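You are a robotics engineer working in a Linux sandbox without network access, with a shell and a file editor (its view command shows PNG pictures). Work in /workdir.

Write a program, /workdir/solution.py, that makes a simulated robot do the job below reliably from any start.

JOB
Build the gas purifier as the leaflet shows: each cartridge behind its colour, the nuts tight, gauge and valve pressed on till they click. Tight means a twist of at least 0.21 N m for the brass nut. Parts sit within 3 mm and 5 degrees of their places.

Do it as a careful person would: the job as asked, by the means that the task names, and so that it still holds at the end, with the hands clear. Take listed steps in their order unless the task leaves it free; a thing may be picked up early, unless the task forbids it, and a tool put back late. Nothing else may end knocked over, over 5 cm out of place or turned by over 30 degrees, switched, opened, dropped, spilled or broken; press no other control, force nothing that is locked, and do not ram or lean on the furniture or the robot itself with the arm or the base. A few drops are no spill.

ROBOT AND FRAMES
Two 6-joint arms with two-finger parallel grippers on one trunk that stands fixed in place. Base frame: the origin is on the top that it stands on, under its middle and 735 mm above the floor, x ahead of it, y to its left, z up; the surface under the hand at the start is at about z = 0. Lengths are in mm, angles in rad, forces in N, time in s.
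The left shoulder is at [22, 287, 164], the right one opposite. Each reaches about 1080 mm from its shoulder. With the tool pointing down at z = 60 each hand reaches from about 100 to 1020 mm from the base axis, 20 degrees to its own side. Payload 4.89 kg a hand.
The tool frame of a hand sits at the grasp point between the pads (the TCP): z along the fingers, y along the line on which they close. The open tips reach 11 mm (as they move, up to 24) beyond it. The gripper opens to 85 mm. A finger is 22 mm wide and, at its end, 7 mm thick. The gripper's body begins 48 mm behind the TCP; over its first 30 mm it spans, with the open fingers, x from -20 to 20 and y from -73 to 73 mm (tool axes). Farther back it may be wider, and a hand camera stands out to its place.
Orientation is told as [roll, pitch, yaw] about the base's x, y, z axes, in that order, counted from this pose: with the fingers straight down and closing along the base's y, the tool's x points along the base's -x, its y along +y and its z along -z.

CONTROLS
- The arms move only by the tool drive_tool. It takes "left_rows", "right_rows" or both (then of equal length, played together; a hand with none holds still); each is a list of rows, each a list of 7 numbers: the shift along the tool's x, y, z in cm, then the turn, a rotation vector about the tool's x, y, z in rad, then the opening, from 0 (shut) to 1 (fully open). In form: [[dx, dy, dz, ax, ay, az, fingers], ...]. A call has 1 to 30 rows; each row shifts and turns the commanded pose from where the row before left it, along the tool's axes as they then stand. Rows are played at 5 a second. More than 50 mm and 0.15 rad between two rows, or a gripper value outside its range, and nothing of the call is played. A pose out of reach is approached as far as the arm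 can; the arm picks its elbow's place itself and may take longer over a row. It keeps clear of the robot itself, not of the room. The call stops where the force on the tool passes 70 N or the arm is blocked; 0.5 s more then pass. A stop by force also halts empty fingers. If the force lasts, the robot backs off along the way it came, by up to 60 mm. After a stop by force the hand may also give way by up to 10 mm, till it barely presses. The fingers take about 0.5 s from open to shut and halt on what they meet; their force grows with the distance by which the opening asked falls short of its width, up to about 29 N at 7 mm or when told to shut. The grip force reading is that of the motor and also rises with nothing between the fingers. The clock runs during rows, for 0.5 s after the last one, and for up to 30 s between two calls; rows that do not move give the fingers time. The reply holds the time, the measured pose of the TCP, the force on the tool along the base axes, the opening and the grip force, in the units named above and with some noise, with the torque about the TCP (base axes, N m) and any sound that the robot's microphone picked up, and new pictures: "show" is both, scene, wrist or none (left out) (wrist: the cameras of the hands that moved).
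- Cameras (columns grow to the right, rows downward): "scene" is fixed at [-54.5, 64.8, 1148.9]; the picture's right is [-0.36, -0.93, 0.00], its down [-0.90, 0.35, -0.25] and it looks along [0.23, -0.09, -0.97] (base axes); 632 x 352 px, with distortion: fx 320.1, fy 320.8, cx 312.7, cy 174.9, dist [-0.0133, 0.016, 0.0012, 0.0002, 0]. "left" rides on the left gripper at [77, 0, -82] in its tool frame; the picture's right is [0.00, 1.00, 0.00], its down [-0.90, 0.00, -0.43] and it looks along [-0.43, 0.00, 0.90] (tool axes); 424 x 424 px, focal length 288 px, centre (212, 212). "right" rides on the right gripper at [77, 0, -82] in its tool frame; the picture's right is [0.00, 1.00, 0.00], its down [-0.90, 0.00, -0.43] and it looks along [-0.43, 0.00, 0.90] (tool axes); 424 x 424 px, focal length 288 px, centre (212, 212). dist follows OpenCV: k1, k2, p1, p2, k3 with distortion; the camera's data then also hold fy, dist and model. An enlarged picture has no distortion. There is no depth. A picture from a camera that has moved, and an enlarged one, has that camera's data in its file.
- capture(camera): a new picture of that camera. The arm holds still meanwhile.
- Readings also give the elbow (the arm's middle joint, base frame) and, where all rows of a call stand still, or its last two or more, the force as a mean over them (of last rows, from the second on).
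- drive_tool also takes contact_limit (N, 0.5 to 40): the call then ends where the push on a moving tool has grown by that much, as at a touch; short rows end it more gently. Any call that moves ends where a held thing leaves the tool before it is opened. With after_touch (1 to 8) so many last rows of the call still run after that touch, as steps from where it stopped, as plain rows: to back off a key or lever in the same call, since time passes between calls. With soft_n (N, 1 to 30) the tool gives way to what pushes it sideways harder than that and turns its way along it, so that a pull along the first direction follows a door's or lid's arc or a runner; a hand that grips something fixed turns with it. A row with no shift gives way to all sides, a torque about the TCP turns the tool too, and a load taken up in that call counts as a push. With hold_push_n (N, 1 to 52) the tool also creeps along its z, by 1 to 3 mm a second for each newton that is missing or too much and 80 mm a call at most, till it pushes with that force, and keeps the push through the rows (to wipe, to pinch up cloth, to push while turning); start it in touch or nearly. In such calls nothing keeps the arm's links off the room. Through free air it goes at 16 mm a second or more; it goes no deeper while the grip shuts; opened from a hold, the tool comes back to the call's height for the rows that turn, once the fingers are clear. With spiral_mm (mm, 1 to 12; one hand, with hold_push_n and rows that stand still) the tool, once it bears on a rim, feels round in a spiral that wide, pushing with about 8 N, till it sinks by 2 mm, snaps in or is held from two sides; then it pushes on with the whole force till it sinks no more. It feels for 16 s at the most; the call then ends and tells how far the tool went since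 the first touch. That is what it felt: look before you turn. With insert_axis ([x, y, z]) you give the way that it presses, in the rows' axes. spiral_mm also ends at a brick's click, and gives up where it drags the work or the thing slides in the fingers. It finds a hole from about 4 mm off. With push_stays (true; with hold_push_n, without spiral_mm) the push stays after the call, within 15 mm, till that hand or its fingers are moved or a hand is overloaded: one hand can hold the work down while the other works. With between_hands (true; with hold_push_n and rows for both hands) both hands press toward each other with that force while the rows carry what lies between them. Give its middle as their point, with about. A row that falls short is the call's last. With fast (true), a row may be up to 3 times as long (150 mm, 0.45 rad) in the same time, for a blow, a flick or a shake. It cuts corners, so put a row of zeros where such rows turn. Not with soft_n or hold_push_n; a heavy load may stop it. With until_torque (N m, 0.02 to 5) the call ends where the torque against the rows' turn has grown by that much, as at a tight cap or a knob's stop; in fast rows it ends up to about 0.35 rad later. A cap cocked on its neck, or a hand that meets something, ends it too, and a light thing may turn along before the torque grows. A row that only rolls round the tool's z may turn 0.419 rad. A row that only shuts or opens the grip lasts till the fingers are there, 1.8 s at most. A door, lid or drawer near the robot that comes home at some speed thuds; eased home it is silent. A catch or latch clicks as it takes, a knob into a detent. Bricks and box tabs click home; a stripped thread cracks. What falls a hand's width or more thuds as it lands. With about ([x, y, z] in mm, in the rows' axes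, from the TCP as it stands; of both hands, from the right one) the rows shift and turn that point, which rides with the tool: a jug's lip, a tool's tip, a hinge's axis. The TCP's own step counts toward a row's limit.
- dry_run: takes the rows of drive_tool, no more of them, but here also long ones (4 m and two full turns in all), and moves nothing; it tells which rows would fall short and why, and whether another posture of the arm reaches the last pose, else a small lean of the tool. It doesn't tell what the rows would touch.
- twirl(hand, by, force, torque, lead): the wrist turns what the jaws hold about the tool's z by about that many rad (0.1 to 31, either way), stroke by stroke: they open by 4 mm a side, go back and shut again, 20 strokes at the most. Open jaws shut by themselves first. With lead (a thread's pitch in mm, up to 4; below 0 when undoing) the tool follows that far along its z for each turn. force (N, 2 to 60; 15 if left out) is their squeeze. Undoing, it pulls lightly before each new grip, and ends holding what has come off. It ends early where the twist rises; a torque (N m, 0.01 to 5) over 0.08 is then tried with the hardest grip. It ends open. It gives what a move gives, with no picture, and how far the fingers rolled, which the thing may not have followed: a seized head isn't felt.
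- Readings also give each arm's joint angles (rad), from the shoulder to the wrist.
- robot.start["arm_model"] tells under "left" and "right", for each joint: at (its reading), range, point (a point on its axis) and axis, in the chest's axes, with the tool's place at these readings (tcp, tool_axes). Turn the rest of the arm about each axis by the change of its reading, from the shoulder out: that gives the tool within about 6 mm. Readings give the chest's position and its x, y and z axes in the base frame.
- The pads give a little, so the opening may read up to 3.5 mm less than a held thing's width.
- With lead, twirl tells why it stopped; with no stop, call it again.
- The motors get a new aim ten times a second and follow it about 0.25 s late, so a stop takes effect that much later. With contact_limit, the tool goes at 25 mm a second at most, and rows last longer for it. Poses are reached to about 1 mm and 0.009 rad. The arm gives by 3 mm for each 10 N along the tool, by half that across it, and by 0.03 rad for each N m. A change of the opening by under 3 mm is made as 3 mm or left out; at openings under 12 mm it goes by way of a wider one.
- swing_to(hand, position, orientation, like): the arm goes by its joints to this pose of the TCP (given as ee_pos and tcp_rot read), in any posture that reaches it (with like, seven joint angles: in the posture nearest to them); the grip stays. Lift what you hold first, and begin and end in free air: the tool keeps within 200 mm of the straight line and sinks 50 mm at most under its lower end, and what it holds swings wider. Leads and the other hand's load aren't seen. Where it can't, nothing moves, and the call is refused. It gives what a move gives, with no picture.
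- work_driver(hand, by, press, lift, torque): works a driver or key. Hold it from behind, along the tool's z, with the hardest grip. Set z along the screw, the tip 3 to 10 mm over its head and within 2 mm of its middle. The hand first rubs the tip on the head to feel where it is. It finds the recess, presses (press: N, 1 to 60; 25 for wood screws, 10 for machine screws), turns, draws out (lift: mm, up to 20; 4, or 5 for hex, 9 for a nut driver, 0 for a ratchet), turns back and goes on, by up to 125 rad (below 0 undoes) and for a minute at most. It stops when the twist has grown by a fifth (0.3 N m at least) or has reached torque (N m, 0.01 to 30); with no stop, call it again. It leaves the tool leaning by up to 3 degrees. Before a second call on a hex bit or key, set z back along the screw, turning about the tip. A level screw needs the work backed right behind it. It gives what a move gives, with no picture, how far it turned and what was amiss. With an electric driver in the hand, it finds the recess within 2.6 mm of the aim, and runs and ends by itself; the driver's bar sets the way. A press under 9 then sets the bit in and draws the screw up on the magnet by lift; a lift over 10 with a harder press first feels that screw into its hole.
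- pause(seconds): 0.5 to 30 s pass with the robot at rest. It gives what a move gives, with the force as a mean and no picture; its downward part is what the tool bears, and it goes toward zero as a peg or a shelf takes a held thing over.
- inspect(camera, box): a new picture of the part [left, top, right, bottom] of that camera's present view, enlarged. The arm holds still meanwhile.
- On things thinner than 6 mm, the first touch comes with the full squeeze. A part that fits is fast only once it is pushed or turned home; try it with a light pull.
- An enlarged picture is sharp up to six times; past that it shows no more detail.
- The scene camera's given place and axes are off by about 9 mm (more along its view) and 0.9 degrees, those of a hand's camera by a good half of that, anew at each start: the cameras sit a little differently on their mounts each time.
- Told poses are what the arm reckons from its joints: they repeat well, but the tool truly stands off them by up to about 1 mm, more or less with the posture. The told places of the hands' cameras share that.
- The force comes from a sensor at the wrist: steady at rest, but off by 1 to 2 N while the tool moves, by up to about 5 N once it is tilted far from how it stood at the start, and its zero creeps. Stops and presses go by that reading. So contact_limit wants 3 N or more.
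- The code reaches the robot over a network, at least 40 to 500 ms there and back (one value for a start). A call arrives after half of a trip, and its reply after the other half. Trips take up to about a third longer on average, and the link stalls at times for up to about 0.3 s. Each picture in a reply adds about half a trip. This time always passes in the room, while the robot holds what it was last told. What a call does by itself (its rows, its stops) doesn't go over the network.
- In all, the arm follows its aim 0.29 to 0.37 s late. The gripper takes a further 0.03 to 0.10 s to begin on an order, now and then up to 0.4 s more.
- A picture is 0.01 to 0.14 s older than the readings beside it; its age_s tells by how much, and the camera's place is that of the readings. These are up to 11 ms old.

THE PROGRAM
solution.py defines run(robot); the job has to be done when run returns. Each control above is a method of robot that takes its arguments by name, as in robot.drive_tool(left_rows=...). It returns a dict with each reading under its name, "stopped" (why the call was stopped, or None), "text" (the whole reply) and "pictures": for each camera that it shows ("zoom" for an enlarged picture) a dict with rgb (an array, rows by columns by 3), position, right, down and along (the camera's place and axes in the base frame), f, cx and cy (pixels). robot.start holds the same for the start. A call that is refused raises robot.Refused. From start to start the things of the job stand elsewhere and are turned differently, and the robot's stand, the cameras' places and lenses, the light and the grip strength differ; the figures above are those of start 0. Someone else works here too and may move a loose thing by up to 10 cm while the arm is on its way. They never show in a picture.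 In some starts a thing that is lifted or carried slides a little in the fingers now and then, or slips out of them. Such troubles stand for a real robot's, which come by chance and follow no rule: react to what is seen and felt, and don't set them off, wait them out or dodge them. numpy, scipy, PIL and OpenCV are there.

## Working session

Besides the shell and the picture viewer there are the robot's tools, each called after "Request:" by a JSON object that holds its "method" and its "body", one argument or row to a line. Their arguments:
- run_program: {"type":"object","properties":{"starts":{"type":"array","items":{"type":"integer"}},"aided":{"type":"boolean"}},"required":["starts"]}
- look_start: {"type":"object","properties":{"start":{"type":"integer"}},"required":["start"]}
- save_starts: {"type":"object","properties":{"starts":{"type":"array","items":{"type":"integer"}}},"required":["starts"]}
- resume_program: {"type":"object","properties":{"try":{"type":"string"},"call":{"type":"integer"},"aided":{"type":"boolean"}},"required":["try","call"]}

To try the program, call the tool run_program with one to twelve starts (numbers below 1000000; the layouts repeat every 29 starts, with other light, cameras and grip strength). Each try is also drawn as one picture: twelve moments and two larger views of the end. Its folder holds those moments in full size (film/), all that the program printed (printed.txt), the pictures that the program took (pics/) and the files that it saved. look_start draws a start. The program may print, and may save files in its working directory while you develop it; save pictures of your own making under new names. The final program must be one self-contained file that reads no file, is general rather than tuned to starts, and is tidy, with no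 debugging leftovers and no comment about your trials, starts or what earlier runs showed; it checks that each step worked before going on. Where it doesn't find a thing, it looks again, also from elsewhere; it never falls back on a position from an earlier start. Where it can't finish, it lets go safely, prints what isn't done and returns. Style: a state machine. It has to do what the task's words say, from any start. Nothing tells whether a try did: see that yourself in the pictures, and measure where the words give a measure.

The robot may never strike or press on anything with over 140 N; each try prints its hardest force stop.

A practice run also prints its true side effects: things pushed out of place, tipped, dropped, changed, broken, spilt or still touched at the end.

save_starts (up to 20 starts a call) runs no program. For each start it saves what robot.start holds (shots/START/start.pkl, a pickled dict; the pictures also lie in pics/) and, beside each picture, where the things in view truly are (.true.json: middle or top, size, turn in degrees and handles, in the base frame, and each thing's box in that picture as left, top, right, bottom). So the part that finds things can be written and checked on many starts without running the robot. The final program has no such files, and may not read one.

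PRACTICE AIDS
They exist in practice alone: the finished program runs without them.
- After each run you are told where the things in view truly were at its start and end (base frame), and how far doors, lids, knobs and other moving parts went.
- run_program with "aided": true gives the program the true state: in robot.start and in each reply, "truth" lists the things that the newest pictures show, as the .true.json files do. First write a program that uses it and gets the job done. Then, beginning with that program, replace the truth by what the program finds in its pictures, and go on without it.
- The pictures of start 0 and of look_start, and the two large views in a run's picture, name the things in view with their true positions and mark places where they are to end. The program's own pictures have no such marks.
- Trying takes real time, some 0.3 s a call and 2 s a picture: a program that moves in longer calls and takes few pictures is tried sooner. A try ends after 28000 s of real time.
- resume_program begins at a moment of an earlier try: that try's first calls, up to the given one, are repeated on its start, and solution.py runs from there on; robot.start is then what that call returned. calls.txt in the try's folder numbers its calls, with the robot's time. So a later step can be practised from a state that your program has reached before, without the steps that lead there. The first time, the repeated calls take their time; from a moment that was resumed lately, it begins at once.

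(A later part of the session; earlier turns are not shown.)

View /workdir/v/a.png

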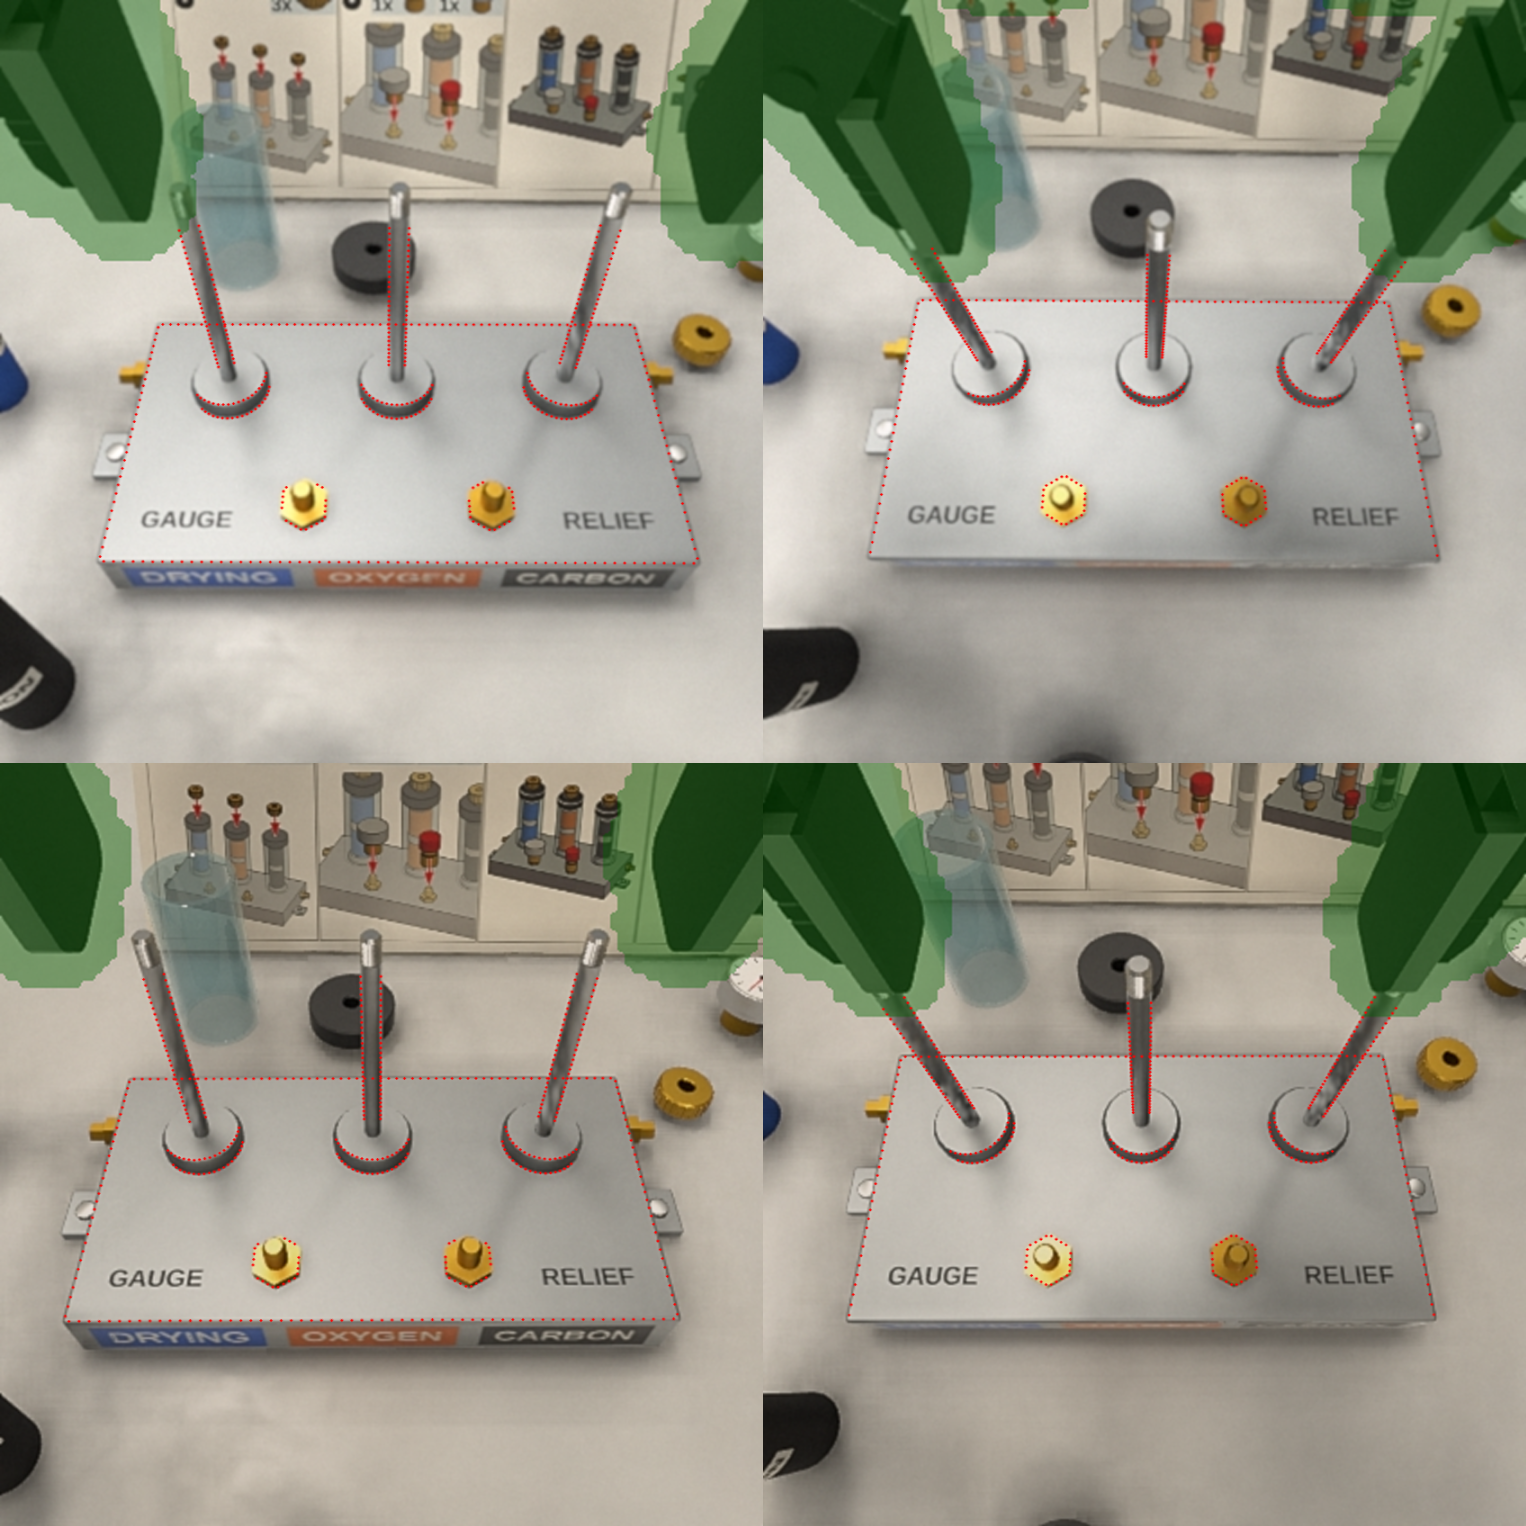

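```bash
cd /workdir && ls . src dev && wc -l src/* dev/*.py && cat src/a_kin.py src/b_space.py
```

```text
.:
dev
pics
runs
shots
solution.py
src
start0
v

dev:
cell0.py
cell1.py
e1.py
e2.py
e3.py
e4.py
m1.py
mont.py
off.py
t_brd.py
t_geo.py
t_kin.py
t_man.py
xlib.py

src:
a_kin.py
b_space.py
c_view.py
d1_manifold.py
d2_boards.py
e_motion.py
  184 src/a_kin.py
   61 src/b_space.py
  267 src/c_view.py
  134 src/d1_manifold.py
   94 src/d2_boards.py
  192 src/e_motion.py
   21 dev/cell0.py
   41 dev/cell1.py
   18 dev/e1.py
   26 dev/e2.py
   12 dev/e3.py
    5 dev/e4.py
   24 dev/m1.py
   16 dev/mont.py
   19 dev/off.py
   15 dev/t_brd.py
   43 dev/t_geo.py
   19 dev/t_kin.py
   10 dev/t_man.py
   51 dev/xlib.py
 1252 total
"""Builds the gas purifier: cartridges, sleeves, lids, nuts, then gauge and valve."""
from dataclasses import dataclass, field

import cv2
import numpy as np
from scipy import ndimage
from scipy.optimize import least_squares
from scipy.spatial import cKDTree
from scipy.spatial.transform import Rotation

# Lengths are in mm, angles in rad and forces in N, in the base frame unless told otherwise.

HANDS = ("left", "right")
OTHER = {"left": "right", "right": "left"}
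UP = np.array([0.0, 0.0, 1.0])


class Trouble(Exception):
    """A step did not work out."""


# ---------------------------------------------------------------- geometry

DOWN = np.diag([-1.0, 1.0, -1.0])


def unit(v):
    v = np.asarray(v, float)
    return v / np.maximum(np.linalg.norm(v, axis=-1, keepdims=True), 1e-12)


def turn(rotvec):
    return Rotation.from_rotvec(rotvec).as_matrix()


def rotvec_of(matrix):
    return Rotation.from_matrix(matrix).as_rotvec()


def yawed(yaw):
    c, s = np.cos(yaw), np.sin(yaw)
    return np.array([[c, -s, 0.0], [s, c, 0.0], [0.0, 0.0, 1.0]])


def tool_axes(yaw, lean=0.0):
    """Axes of a tool that points down, its tips leant toward its heading by `lean`."""
    return yawed(yaw) @ turn([0.0, -lean, 0.0]) @ DOWN


def heading(yaw):
    return np.array([np.cos(yaw), np.sin(yaw), 0.0])


def wrap(angle):
    return (angle + np.pi) % (2 * np.pi) - np.pi


def at_height(point, z):
    return np.array([point[0], point[1], z], float)


def flat_distance(a, b):
    return float(np.hypot(a[0] - b[0], a[1] - b[1]))


def dot(a, b):
    return np.sum(a * b, axis=-1)


def across(axis):
    """Two unit vectors at right angles to `axis` and to each other."""
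    first = unit(np.cross(axis, [1.0, 0.0, 0.0] if abs(axis[0]) < 0.8 else [0.0, 1.0, 0.0]))
    return first, np.cross(axis, first)


# ---------------------------------------------------------------- the arms

UPPER_ARM, FOREARM, WRIST_STEP, TOOL_LENGTH = 425.0, 392.0, 100.0, 242.0
SHOULDER_SIDE, FOREARM_SIDE, WRIST_SIDE = 138.0, 7.0, 134.0
ARM_JOINTS = [0, 1, 3, 4, 5, 6]
FULL_OPENING = 85.0
CAMERA_PLACE = np.array([77.0, 0.0, -82.0])
CAMERA_AXES = np.array([[0.0, 1.0, 0.0], [-0.9026, 0.0, -0.4305], [-0.4305, 0.0, 0.9026]]).T


def tip_reach(opening):
    """How far the finger tips stand beyond the TCP at this opening."""
    return float(np.sqrt(57.15 ** 2 - (opening / 2 - 5) ** 2) - 32.1)


def balls_along(a, b, radius, count):
    share = np.linspace(0, 1, count)[:, None]
    centres = a[..., None, :] * (1 - share) + b[..., None, :] * share
    return np.concatenate([centres, np.full(centres.shape[:-1] + (1,), float(radius))], -1)


def hand_balls(opening):
    """Gripper and camera as balls [x, y, z, radius] in the tool frame."""
    half, tip = opening / 2, tip_reach(opening)
    balls = [(0, 0, -100, 42), (0, 0, -128, 42), (0, -20, -70, 23), (0, 20, -70, 23),
             (84, 0, -97, 26), (55, 0, -112, 13)]
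    for side in (-1, 1):
        for x in (-6, 6):
            balls += [(x, side * (half + 3.5), tip - 5 - 8 * k, 5) for k in range(4)]
            balls += [(x, side * (half + 7), tip - 20 - 10 * k, 7) for k in range(3)]
        balls += [(0, side * (half + 14), tip - 52, 15),
                  (0, side * (half / 2 + 33), tip / 2 - 60, 17),
                  (0, side * (half / 5 + 48), -80, 17)]
    return np.array(balls, float)


class Kinematics:
    """One arm in its elbow-up, wrist-down posture; joints come as arrays [..., 6]."""

    def __init__(self, model, chest):
        self.foot = np.array(model["point"][0]) + [0.0, 0.0, chest[2]]
        self.side = float(np.sign(model["axis"][0][2]))
        self.limits = np.array(model["range"])[ARM_JOINTS]

    def chain(self, q):
        s = self.side
        a, zero = s * q[..., 0], np.zeros(q.shape[:-1])
        out = np.stack([np.cos(a), np.sin(a), zero], -1)
        left = np.stack([-np.sin(a), np.cos(a), zero], -1)

        def leaning(angle):
            return np.sin(angle)[..., None] * out + np.cos(angle)[..., None] * UP

        pitch = q[..., 1] + q[..., 2] - q[..., 3]
        elbow = self.foot + UPPER_ARM * leaning(q[..., 1])
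        wrist = elbow + FOREARM * leaning(q[..., 1] + q[..., 2])
        step = leaning(pitch + np.pi / 2)
        z = -np.sin(q[..., 4:5]) * leaning(pitch) + np.cos(q[..., 4:5]) * s * left
        x = -np.cos(q[..., 5:6]) * step - np.sin(q[..., 5:6]) * s * np.cross(z, step)
        centre = wrist + s * WRIST_SIDE * left + WRIST_STEP * step
        return s * left, elbow, wrist, step, centre, np.stack([x, np.cross(z, x), z], -1)

    def forward(self, q):
        centre, axes = self.chain(np.asarray(q, float))[-2:]
        return centre + TOOL_LENGTH * axes[..., 2], axes

    def inverse(self, position, axes):
        """Joints for these poses; NaN where they are out of reach."""
        s, z = self.side, axes[..., 2]
        centre = position - TOOL_LENGTH * z - self.foot
        with np.errstate(invalid="ignore"):
            radius = np.hypot(centre[..., 0], centre[..., 1])
            a = wrap(np.arctan2(centre[..., 1], centre[..., 0]) - np.arcsin(s * WRIST_SIDE / radius))
            out = np.stack([np.cos(a), np.sin(a), 0 * a], -1)
            left = np.stack([-np.sin(a), np.cos(a), 0 * a], -1)
            step = unit(np.cross(z, left))
            pitch = np.arctan2(-step[..., 2], dot(step, out))
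            wrist = centre - WRIST_STEP * step
            reach, rise = dot(wrist, out), wrist[..., 2]
            bend = np.arccos((reach ** 2 + rise ** 2 - UPPER_ARM ** 2 - FOREARM ** 2)
                             / (2 * UPPER_ARM * FOREARM))
            lift = np.arctan2(reach, rise) - np.arctan2(FOREARM * np.sin(bend),
                                                        UPPER_ARM + FOREARM * np.cos(bend))
            sway = np.arccos(np.clip(s * dot(z, left), -1, 1))
            roll = np.arctan2(-s * dot(axes[..., 0], np.cross(z, step)), -dot(axes[..., 0], step))
            q = np.stack(np.broadcast_arrays(s * a, lift, bend, lift + bend - pitch, sway, roll), -1)
            fine = ((q > self.limits[:, 0] + 0.04) & (q < self.limits[:, 1] - 0.04)).all(-1)
            fine &= (bend > 0.3) & (np.abs(sway - np.pi / 2) < 1.2)
        return np.where(fine[..., None], q, np.nan)

    def balls(self, q, hand):
        """The arm as groups of balls, from the shoulder out; `hand` rides on the tool."""
        inward, elbow, wrist, step, centre, axes = self.chain(np.asarray(q, float))
        foot, z = np.broadcast_to(self.foot, elbow.shape), axes[..., 2]
        wrist_inner = wrist + WRIST_SIDE * inward
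        riding = np.einsum("...ij,nj->...ni", axes, hand[:, :3]) + (centre + TOOL_LENGTH * z)[..., None, :]
        groups = {
            "post": [balls_along(foot - [0, 0, 130], foot + [0, 0, 15], 64, 5),
                     balls_along(foot - [0, 0, 175], foot, 80, 1)],
            "shoulder": [balls_along(foot + 50 * inward, foot + 160 * inward, 61, 5)],
            "upper": [balls_along(foot + SHOULDER_SIDE * inward, elbow + SHOULDER_SIDE * inward, 52, 10),
                      balls_along(elbow + 15 * inward, elbow + 155 * inward, 62, 4)],
            "fore": [balls_along(elbow + FOREARM_SIDE * inward, wrist + FOREARM_SIDE * inward, 43, 11)],
            "wrist": [balls_along(wrist - 15 * inward, wrist_inner, 42, 5),
                      balls_along(wrist_inner - 20 * step, centre, 42, 4),
                      balls_along(centre - 20 * z, centre + 85 * z, 42, 4)],
            "hand": [np.concatenate([riding, np.broadcast_to(hand[:, 3:], riding.shape[:-1] + (1,))], -1)],
        }
        return {name: np.concatenate(balls, -2) for name, balls in groups.items()}


# ---------------------------------------------------------------- obstacles

@dataclass(eq=False)
class Post:
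    """An upright cylinder."""
    place: np.ndarray
    radius: float
    top: float

    def distance(self, p):
        side = np.hypot(p[..., 0] - self.place[0], p[..., 1] - self.place[1]) - self.radius
        over = p[..., 2] - self.top
        return np.hypot(np.maximum(side, 0), np.maximum(over, 0)) + np.minimum(np.maximum(side, over), 0)


@dataclass(eq=False)
class Bar:
    """A cylinder with round ends."""
    start: np.ndarray
    end: np.ndarray
    radius: float

    def distance(self, p):
        way = self.end - self.start
        share = np.clip((p - self.start) @ way / (way @ way), 0, 1)
        return np.linalg.norm(p - self.start - share[..., None] * way, axis=-1) - self.radius


@dataclass(eq=False)
class Box:
    centre: np.ndarray
    axes: np.ndarray
    half: np.ndarray

    def distance(self, p):
        beyond = np.abs((p - self.centre) @ self.axes) - self.half
        return np.linalg.norm(np.maximum(beyond, 0), axis=-1) + np.minimum(beyond.max(-1), 0)

    def corners(self):
        signs = np.array([[x, y, z] for x in (-1, 1) for y in (-1, 1) for z in (-1, 1)])
        return self.centre + (signs * self.half) @ self.axes.T


@dataclass(eq=False)
class Balls:
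    balls: np.ndarray

    def distance(self, p):
        flat = p.reshape(-1, 3)
        squares = (flat ** 2).sum(1)[:, None] - 2 * flat @ self.balls[:, :3].T + (self.balls[:, :3] ** 2).sum(1)
        return (np.sqrt(np.maximum(squares, 0)) - self.balls[:, 3]).min(1).reshape(p.shape[:-1])


MAST = [Post(np.zeros(2), 50.0, 100.0),
        Box(np.array([-20.0, 0.0, 107.0]), np.eye(3), np.array([104.0, 28.0, 14.0])),
        Bar(np.array([0.0, 0.0, 110.0]), np.array([-170.0, 0.0, 860.0]), 20.0),
        Box(np.array([-160.0, 0.0, 880.0]), np.eye(3), np.array([110.0, 100.0, 80.0]))]
MAST_BALLS = np.vstack([balls_along(MAST[2].start, MAST[2].end, 22, 30), balls_along(20 * UP, 80 * UP, 56, 3),
                        balls_along(np.array([-105.0, 0.0, 107.0]), np.array([65.0, 0.0, 107.0]), 36, 8)])
```

```bash
cd /workdir && cat src/c_view.py src/d1_manifold.py
```

```text
# ---------------------------------------------------------------- pictures

LIGHTER = np.array([1.0, 1.0, 1.0]) / 3
YELLOWER = np.array([0.5, 0.5, -1.0])
ANY_STEP = np.zeros(3)


def step_up(value, low, high):
    return np.clip((value - low) / (high - low), 0, 1)


class View:
    """One picture of a hand's camera, with the robot's own parts masked out."""

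    def __init__(self, picture, arm, robot_balls):
        self.arm = arm
        self.rgb = np.asarray(picture["rgb"], np.float32)
        self.size = np.array(self.rgb.shape[1::-1])
        self.focal = float(picture["f"])
        self.centre = np.array([picture["cx"], picture["cy"]]) - 0.5
        self.told_place = np.array(picture["position"], float)
        told_axes = np.array([picture["right"], picture["down"], picture["along"]], float).T
        self.told_axes = Rotation.from_matrix(told_axes).as_matrix()
        self.robot_balls = robot_balls
        self.smooth = cv2.GaussianBlur(self.rgb, (0, 0), 0.8)
        self.refresh()

    def refresh(self):
        """Takes up the arm's latest estimate of how the camera sits on its mount."""
        self.place, self.axes = self.camera(self.arm.mount_error)
        self.open = ~self.cover(self.robot_balls)
        self.cache = {}

    def camera(self, error):
        return self.told_place + self.told_axes @ error[:3], self.told_axes @ turn(error[3:])

    def project(self, points, error=None):
        place, axes = (self.place, self.axes) if error is None else self.camera(error)
        local = (points - place) @ axes
        return self.centre + self.focal * local[..., :2] / np.maximum(local[..., 2:], 1e-3)

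    def rays(self, pixels):
        flat = (np.asarray(pixels, float) - self.centre) / self.focal
        return np.concatenate([flat, np.ones(flat.shape[:-1] + (1,))], -1) @ self.axes.T

    def on_level(self, pixels, z):
        rays = self.rays(pixels)
        return self.place + rays * (z - self.place[2]) / np.minimum(rays[..., 2:], -1e-3)

    def pixel_size(self, point):
        return float((point - self.place) @ self.axes[:, 2]) / self.focal

    def cover(self, balls):
        """The pixels that these balls hide."""
        small = 4
        columns, rows = np.meshgrid(*[(np.arange(n // small) + 0.5) * small - 0.5 for n in self.size])
        rays = unit(self.rays(np.stack([columns, rows], -1))).astype(np.float32)
        offsets = balls[:, :3] - self.place
        squares = dot(offsets, offsets) - balls[:, 3] ** 2
        ahead = squares > 25
        hit = (rays @ offsets[ahead].T.astype(np.float32) > np.sqrt(squares[ahead])).any(-1)
        return cv2.resize(hit.astype(np.float32), tuple(self.size)) > 0.2

    def outline(self, points, grow=0):
        """The pixels inside the convex outline of these points."""
        mask = np.zeros(self.rgb.shape[:2], np.uint8)
        pixels = np.clip(self.project(points), -3e4, 3e4)[(points - self.place) @ self.axes[:, 2] > 5]
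        if len(pixels) > 2:
            hull = np.round(cv2.convexHull(pixels.astype(np.float32)) * 16).astype(np.int32)
            cv2.fillConvexPoly(mask, hull, 1, cv2.LINE_8, 4)
            if grow:
                cv2.polylines(mask, [hull], True, 1, int(2 * grow + 1), cv2.LINE_8, 4)
        return mask > 0

    def sample(self, image, pixels):
        """The image's values at these pixels; zero outside it."""
        flat = np.clip(pixels, -1e4, 1e4).reshape(-1, pixels.shape[-2], 2).astype(np.float32)
        values = cv2.remap(image.astype(np.float32, copy=False), flat, None, cv2.INTER_LINEAR)
        return values.reshape(pixels.shape[:-1] + image.shape[2:])

    def tones(self):
        """The picture with the table's own colour, light and vignetting divided out."""
        if "tones" not in self.cache:
            small = cv2.resize(self.rgb, None, fx=0.25, fy=0.25, interpolation=cv2.INTER_AREA) + 2
            usable = cv2.resize(self.open.astype(np.float32), small.shape[1::-1]) > 0.99
            light = small.mean(2)
            bright = usable & (light >= np.percentile(light[usable], 65)) if usable.sum() > 50 else light > 0
            white = np.median(small[bright], 0)
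            tint = small / white / (small / white).mean(2, keepdims=True)
            plain = usable & (np.abs(tint - 1).max(2) < 0.035)
            table = np.broadcast_to(white, small.shape)
            for share in (0.62, 0.85, 0.9):
                weight = (plain & (light > share * table.mean(2))).astype(np.float32)[..., None]
                total = cv2.GaussianBlur(small * weight, (0, 0), 9) + 0.01 * white
                table = total / (cv2.GaussianBlur(weight, (0, 0), 9)[..., None] + 0.01)
            self.cache["tones"] = (self.smooth + 2) / cv2.resize(table.astype(np.float32), tuple(self.size))
        return self.cache["tones"]

    def colour(self, name):
        """How much each pixel looks like this colour, from 0 to 1."""
        if name not in self.cache:
            self.cache[name] = COLOURS[name](*np.moveaxis(self.tones(), -1, 0)).astype(np.float32)
        return self.cache[name]


def redness(r, g, b):
    """0 for yellow, 1 for pure red."""
    return (r - g) / np.maximum(r - b, 0.03)


def warmth(r, g, b):
    return (r - b) / (r + 0.1)


COLOURS = {
    "brass": lambda r, g, b: step_up(warmth(r, g, b), 0.2, 0.4) * step_up(redness(r, g, b), 0.58, 0.45),
    "orange": lambda r, g, b: (step_up(warmth(r, g, b), 0.25, 0.45) * step_up(redness(r, g, b), 0.42, 0.55)
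                               * step_up(redness(r, g, b), 0.93, 0.83)),
    "red": lambda r, g, b: step_up(warmth(r, g, b), 0.22, 0.4) * step_up(redness(r, g, b), 0.8, 0.92),
    "blue": lambda r, g, b: step_up((b - (r + g) / 2) / (b + 0.1), 0.22, 0.4),
    "black": lambda r, g, b: step_up(np.maximum(np.maximum(r, g), b), 0.62, 0.45) * step_up(abs(r - b), 0.2, 0.12),
    "clear": lambda r, g, b: (step_up(((g + b) / 2 - r) / (g + 0.1), 0.015, 0.07) * step_up(g, 0.3, 0.45)
                              * step_up((b - g) / (g + 0.1), 0.2, 0.12)),
}


# ---------------------------------------------------------------- fitting edges

@dataclass
class Edges:
    """Points on a thing's visible edges, each with its tangent, outward way and colour step."""
    points: np.ndarray
    tangents: np.ndarray
    outward: np.ndarray
    inside: np.ndarray

    @staticmethod
    def of(points, tangents, outward, inside):
        return Edges(*(np.broadcast_to(np.asarray(a, float), points.shape)
                       for a in (points, tangents, outward, inside)))

    @staticmethod
    def join(pieces):
        return Edges(*(np.vstack(arrays) for arrays in zip(*(vars(p).values() for p in pieces))))

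    def where(self, keep):
        return Edges(*(a[keep] for a in vars(self).values()))


def line_edges(start, end, outward, inside, spacing=4.0):
    count = max(int(np.linalg.norm(end - start) / spacing), 2)
    return Edges.of(start + (np.arange(count)[:, None] + 0.5) / count * (end - start), unit(end - start),
                    outward, inside)


def ring_edges(centre, axis, radius, inside, count=48):
    first, second = across(axis)
    angle = np.arange(count)[:, None] * 2 * np.pi / count
    outward = np.cos(angle) * first + np.sin(angle) * second
    return Edges.of(centre + radius * outward, np.cross(axis, outward), outward, inside)


def facing(edges, eye):
    """How squarely the wall at each edge point faces the eye; below zero it is turned away."""
    return dot(edges.outward, unit(eye - edges.points))


def flank_edges(foot, axis, length, radius, eye, inside, spacing=3.0):
    """The two lines along which a cylinder's wall turns away from the eye."""
    toward = eye - foot - ((eye - foot) @ axis) * axis
    share = radius / max(np.linalg.norm(toward), radius)
    toward, lines = unit(toward), []
    for side in (-1, 1):
        outward = share * toward + side * np.sqrt(1 - share ** 2) * np.cross(axis, toward)
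        start = foot + radius * outward
        lines.append(line_edges(start, start + length * axis, outward, inside, spacing))
    return Edges.join(lines).where(np.full(2 * len(lines[0].points), share < 0.7))


def hidden_by(edges, eye, foot, axis, length, radius):
    """Which edge points a cylinder hides from the eye."""
    sight = eye - edges.points
    start, speed = (edges.points - foot) @ axis, sight @ axis
    speed = np.where(np.abs(speed) < 1e-6, 1e-6, speed)
    first, last = np.clip(np.sort([-start / speed, (length - start) / speed], 0), 0, 1)
    offset, drift = edges.points - foot - start[:, None] * axis, sight - speed[:, None] * axis
    nearest = np.clip(-dot(offset, drift) / np.maximum(dot(drift, drift), 1e-9), first, last)
    return (last > first) & (np.linalg.norm(offset + nearest[:, None] * drift, axis=1) < radius)


@dataclass
class Sighting:
    """Where the edge points of a thing (in its own frame) were found in a view."""
    view: View
    points: np.ndarray
    pixels: np.ndarray
    normals: np.ndarray
    weights: np.ndarray
    looked_for: int

    def misfit(self, place, axes, error=None):
        return dot(self.view.project(place + self.points @ axes.T, error) - self.pixels, self.normals)


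def sight_edges(view, edges, place, axes, reach, usable=None):
    """Looks `reach` pixels to both sides of each edge point for the step in colour."""
    points = place + edges.points @ axes.T
    pixels = view.project(points)
    along = unit(view.project(points + 0.2 * edges.tangents @ axes.T) - pixels)
    normals = along[:, ::-1] * [1, -1]
    normals *= np.sign(dot(normals, view.project(points + 0.2 * edges.outward @ axes.T) - pixels) + 1e-12)[:, None]
    offsets = np.arange(-reach - 1, reach + 1.01, 0.5)
    lines = pixels[:, None] + offsets[:, None] * normals[:, None]
    seen = np.zeros(len(points), bool)
    if len(points):
        seen = (view.sample(view.open if usable is None else usable, lines) > 0.99).all(1)
    if not seen.any():
        return Sighting(view, np.zeros((0, 3)), np.zeros((0, 2)), np.zeros((0, 2)), np.zeros(0), 0)
    lines, along, inside = lines[seen], along[seen], edges.inside[seen]
    profile = np.mean([view.sample(view.tones(), lines + k * along[:, None]) for k in (-1.0, 0.0, 1.0)], 0)
    fall = profile[:, :-2] - profile[:, 2:]
    strength = np.where(inside.any(1)[:, None], dot(fall, inside[:, None]), np.linalg.norm(fall, axis=2) / 1.7)
    offsets = offsets[1:-1]
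    peaks = (strength[:, 1:-1] >= strength[:, :-2]) & (strength[:, 1:-1] > strength[:, 2:])
    rating = np.where(peaks, strength[:, 1:-1], -1) * np.exp(-0.5 * (offsets[1:-1] / reach) ** 2)
    best, rows = rating.argmax(1) + 1, np.arange(len(rating))
    before, peak, after = (strength[rows, best + k] for k in (-1, 0, 1))
    found = offsets[best] + 0.25 * (before - after) / np.minimum(before - 2 * peak + after, -1e-9)
    good = (rating.max(1) > 0) & (peak > 0.008)
    return Sighting(view, edges.points[seen][good], (pixels[seen] + found[:, None] * normals[seen])[good],
                    normals[seen][good], np.sqrt(step_up(peak[good], 0.0, 0.06)), int(seen.sum()))


def robust_fit(misfit, start, prior, tolerance):
    """Minimises pixel misfits, with outliers played down, and the `prior` terms in full."""
    values = np.array(start, float)
    for _ in range(6):
        base = misfit(values)
        slopes = np.stack([(misfit(values + 1e-4 * e) - base) / 1e-4 for e in np.eye(len(values))], 1)
        weight = 1 / (1 + (base / tolerance) ** 2)
        pull = prior(values)
        pull_slopes = np.stack([(prior(values + 1e-4 * e) - pull) / 1e-4 for e in np.eye(len(values))], 1)
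        values -= np.linalg.lstsq(np.vstack([slopes * weight[:, None], pull_slopes]),
                                  np.concatenate([base * weight, pull]), rcond=None)[0]
    return values


def fit_pose(views, edges_for, pose_of, start, spread, reaches, usable=None):
    """Fits a thing's pose to its edges; gives the parameters and the share of edges that agree."""
    values, agreeing, looked_for = np.array(start, float), 0.0, 0
    for reach in reaches:
        place, axes = pose_of(values)
        sightings = [sight_edges(view, edges_for((view.place - place) @ axes), place, axes, reach, usable)
                     for view in views]
        looked_for = sum(s.looked_for for s in sightings)
        if sum(len(s.points) for s in sightings) < 8:
            return values, 0.0

        def misfit(v):
            pose = pose_of(v)
            return np.concatenate([s.misfit(*pose) * s.weights for s in sightings])

        values = robust_fit(misfit, values, lambda v: (v - start) / spread, max(0.6, reach / 3))
        agreeing = sum((s.weights * (np.abs(s.misfit(*pose_of(values))) < 0.9)).sum() for s in sightings)
    return values, agreeing / max(looked_for, 1)


# ---------------------------------------------------------------- the manifold

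# Its own frame: the origin is on the table under the middle rod, x toward its back, y toward the gauge.
BLOCK_FRONT, BLOCK_BACK, BLOCK_SIDE, BLOCK_TOP = -87.5, 39.5, 122.0, 30.0
ROD_PITCH, ROD_RADIUS, ROD_TOP = 79.0, 4.0, 152.0
BOSS_RADIUS, BOSS_TOP = 18.0, 38.0
PORT_AHEAD, PORT_SIDE, PORT_RADIUS, PORT_TOP = -63.5, 39.0, 4.5, 47.0
HEX_RADIUS, HEX_TOP = 11.0, 35.0


def manifold_edges(eye):
    corners = np.array([[BLOCK_FRONT, -BLOCK_SIDE, BLOCK_TOP], [BLOCK_BACK, -BLOCK_SIDE, BLOCK_TOP],
                        [BLOCK_BACK, BLOCK_SIDE, BLOCK_TOP], [BLOCK_FRONT, BLOCK_SIDE, BLOCK_TOP]])
    pieces = []
    for start, end in zip(corners, np.roll(corners, -1, 0)):
        edge = line_edges(start, end, unit(np.cross(end - start, UP)), LIGHTER)
        pieces += [edge.where(facing(edge, eye) > 0.1),
                   line_edges(start, end, edge.outward[0], ANY_STEP).where(facing(edge, eye) < -0.02)]
    for y in (-ROD_PITCH, 0.0, ROD_PITCH):
        for z, inside in ((BOSS_TOP, LIGHTER), (BLOCK_TOP, -LIGHTER)):
            ring = ring_edges(np.array([0.0, y, z]), UP, BOSS_RADIUS, inside)
            pieces.append(ring.where(facing(ring, eye) > 0.15))
        pieces.append(flank_edges(np.array([0.0, y, BOSS_TOP + 5]), UP, ROD_TOP - BOSS_TOP - 20, ROD_RADIUS,
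                                  eye, -LIGHTER))
    for y in (-PORT_SIDE, PORT_SIDE):
        corners = [np.array([PORT_AHEAD, y, 0.0]) + HEX_RADIUS * heading(k * np.pi / 3) for k in range(7)]
        for start, end in zip(corners, corners[1:]):
            outward = unit(np.cross(end - start, UP))
            z = BLOCK_TOP if outward @ (eye - start) > 0 else HEX_TOP
            edge = line_edges(start + z * UP, end + z * UP, outward, YELLOWER, 2.5)
            pieces.append(edge.where(~hidden_by(edge, eye, np.array([PORT_AHEAD, y, HEX_TOP]), UP,
                                                PORT_TOP - HEX_TOP + 1, PORT_RADIUS + 1)))
    return Edges.join(pieces)


def level_pose(values):
    """The pose of an upright thing from x, y, yaw and, if given, its height over the table."""
    return np.array([values[0], values[1], values[3] if len(values) > 3 else 0.0]), yawed(values[2])


def spot_manifold(view):
    """The manifold's x, y and yaw from its pair of brass ports, and how well its edges agree."""
    count, _, stats, centres = cv2.connectedComponentsWithStats(
        ((view.colour("brass") > 0.3) & view.open).astype(np.uint8))
    spots = view.on_level(centres[1:], HEX_TOP + 2)
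    ports = [spot for spot, area in zip(spots, stats[1:, cv2.CC_STAT_AREA])
             if 100 < area * view.pixel_size(spot) ** 2 < 900]
    best, best_share = None, 0.0
    for gauge_port in ports:
        for valve_port in ports:
            if abs(flat_distance(gauge_port, valve_port) - 2 * PORT_SIDE) < 8:
                side = gauge_port - valve_port
                yaw = np.arctan2(-side[0], side[1])
                start = np.array([*((gauge_port + valve_port) / 2 - PORT_AHEAD * heading(yaw))[:2], yaw])
                values, share = fit_pose([view], manifold_edges, level_pose, start, np.array([5.0, 5.0, 0.05]),
                                         (5, 3, 2))
                shown = view.sample(view.open, view.project(
                    level_pose(values)[0] + manifold_edges(1e3 * UP).points @ yawed(values[2]).T)[None]).mean()
                if share * min(1.0, shown / 0.7) > best_share:
                    best, best_share = values, share * min(1.0, shown / 0.7)
    return best, best_share


class Manifold:
    """Where the manifold stands, for each hand as that hand reckons."""

    def __init__(self, values):
        self.values = np.array(values[:3], float)
        self.by_hand = {hand: np.append(self.values, 0.0) for hand in HANDS}
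        self.views = []

    @property
    def yaw(self):
        return self.values[2]

    def point(self, local, hand=None):
        place, axes = level_pose(self.values if hand is None else self.by_hand[hand])
        return place + np.asarray(local, float) @ axes.T

    def block(self):
        middle = [(BLOCK_FRONT + BLOCK_BACK) / 2, 0.0, BLOCK_TOP / 2]
        half = [(BLOCK_BACK - BLOCK_FRONT) / 2, BLOCK_SIDE, BLOCK_TOP / 2]
        return Box(self.point(middle), yawed(self.yaw), np.array(half))

    def fittings(self):
        """The lugs and hose nipples on its two ends."""
        return [Box(self.point([-3.0, side * (BLOCK_SIDE + 10), 12.0]), yawed(self.yaw), np.array([34.0, 12.0, 12.0]))
                for side in (-1, 1)]

    def add_view(self, view):
        """Keeps a view for the calibration if the manifold shows well in it."""
        values, share = spot_manifold(view)
        if share < 0.5 or flat_distance(values, self.values) > 40:
            values, share = fit_pose([view], manifold_edges, level_pose, self.by_hand[view.arm.name],
                                     np.array([8.0, 8.0, 0.02, 4.0]), (12, 8, 5, 3, 2))
        if share >= 0.5:
            self.views.append((view, values))
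        return share >= 0.5

    def calibrate(self, arms):
        """Solves for the manifold's pose and for how both cameras sit on their mounts."""
        spread = np.array([1e3, 1e3, 10.0] + [4.0, 4.0, 4.0, 0.007, 0.007, 0.007, 0.8, 0.8, 0.002, 0.6] * 2)
        start = np.concatenate([self.values, np.zeros(20)])
        values, poses = start, [pose for _, pose in self.views]

        def of_hand(v, hand):
            own = v[3 + 10 * HANDS.index(hand):][:10]
            return own[:6], np.append(v[:3], 0.0) + own[6:]

        for reach in (4, 3, 2):
            sightings = []
            for (view, _), pose in zip(self.views, poses):
                place, axes = level_pose(pose)
                sightings.append(sight_edges(view, manifold_edges((view.place - place) @ axes), place, axes, reach))

            def misfit(v):
                parts = []
                for s in sightings:
                    error, pose = of_hand(v, s.view.arm.name)
                    parts.append(s.misfit(*level_pose(pose), error) * s.weights)
                return np.concatenate(parts)

            values = robust_fit(misfit, values, lambda v: 1.5 * (v - start) / spread, 30.0 if reach == 4 else 1.5)
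            values = robust_fit(misfit, values, lambda v: 1.5 * (v - start) / spread, 1.0)
            for hand in HANDS:
                arms[hand].mount_error, self.by_hand[hand] = of_hand(values, hand)
            for view, _ in self.views:
                view.refresh()
            poses = [self.by_hand[view.arm.name] for view, _ in self.views]
        self.values = values[:3]
        self.views = [(view, pose) for (view, _), pose in zip(self.views, poses)]
        return float(np.median(np.abs(misfit(values))))
```

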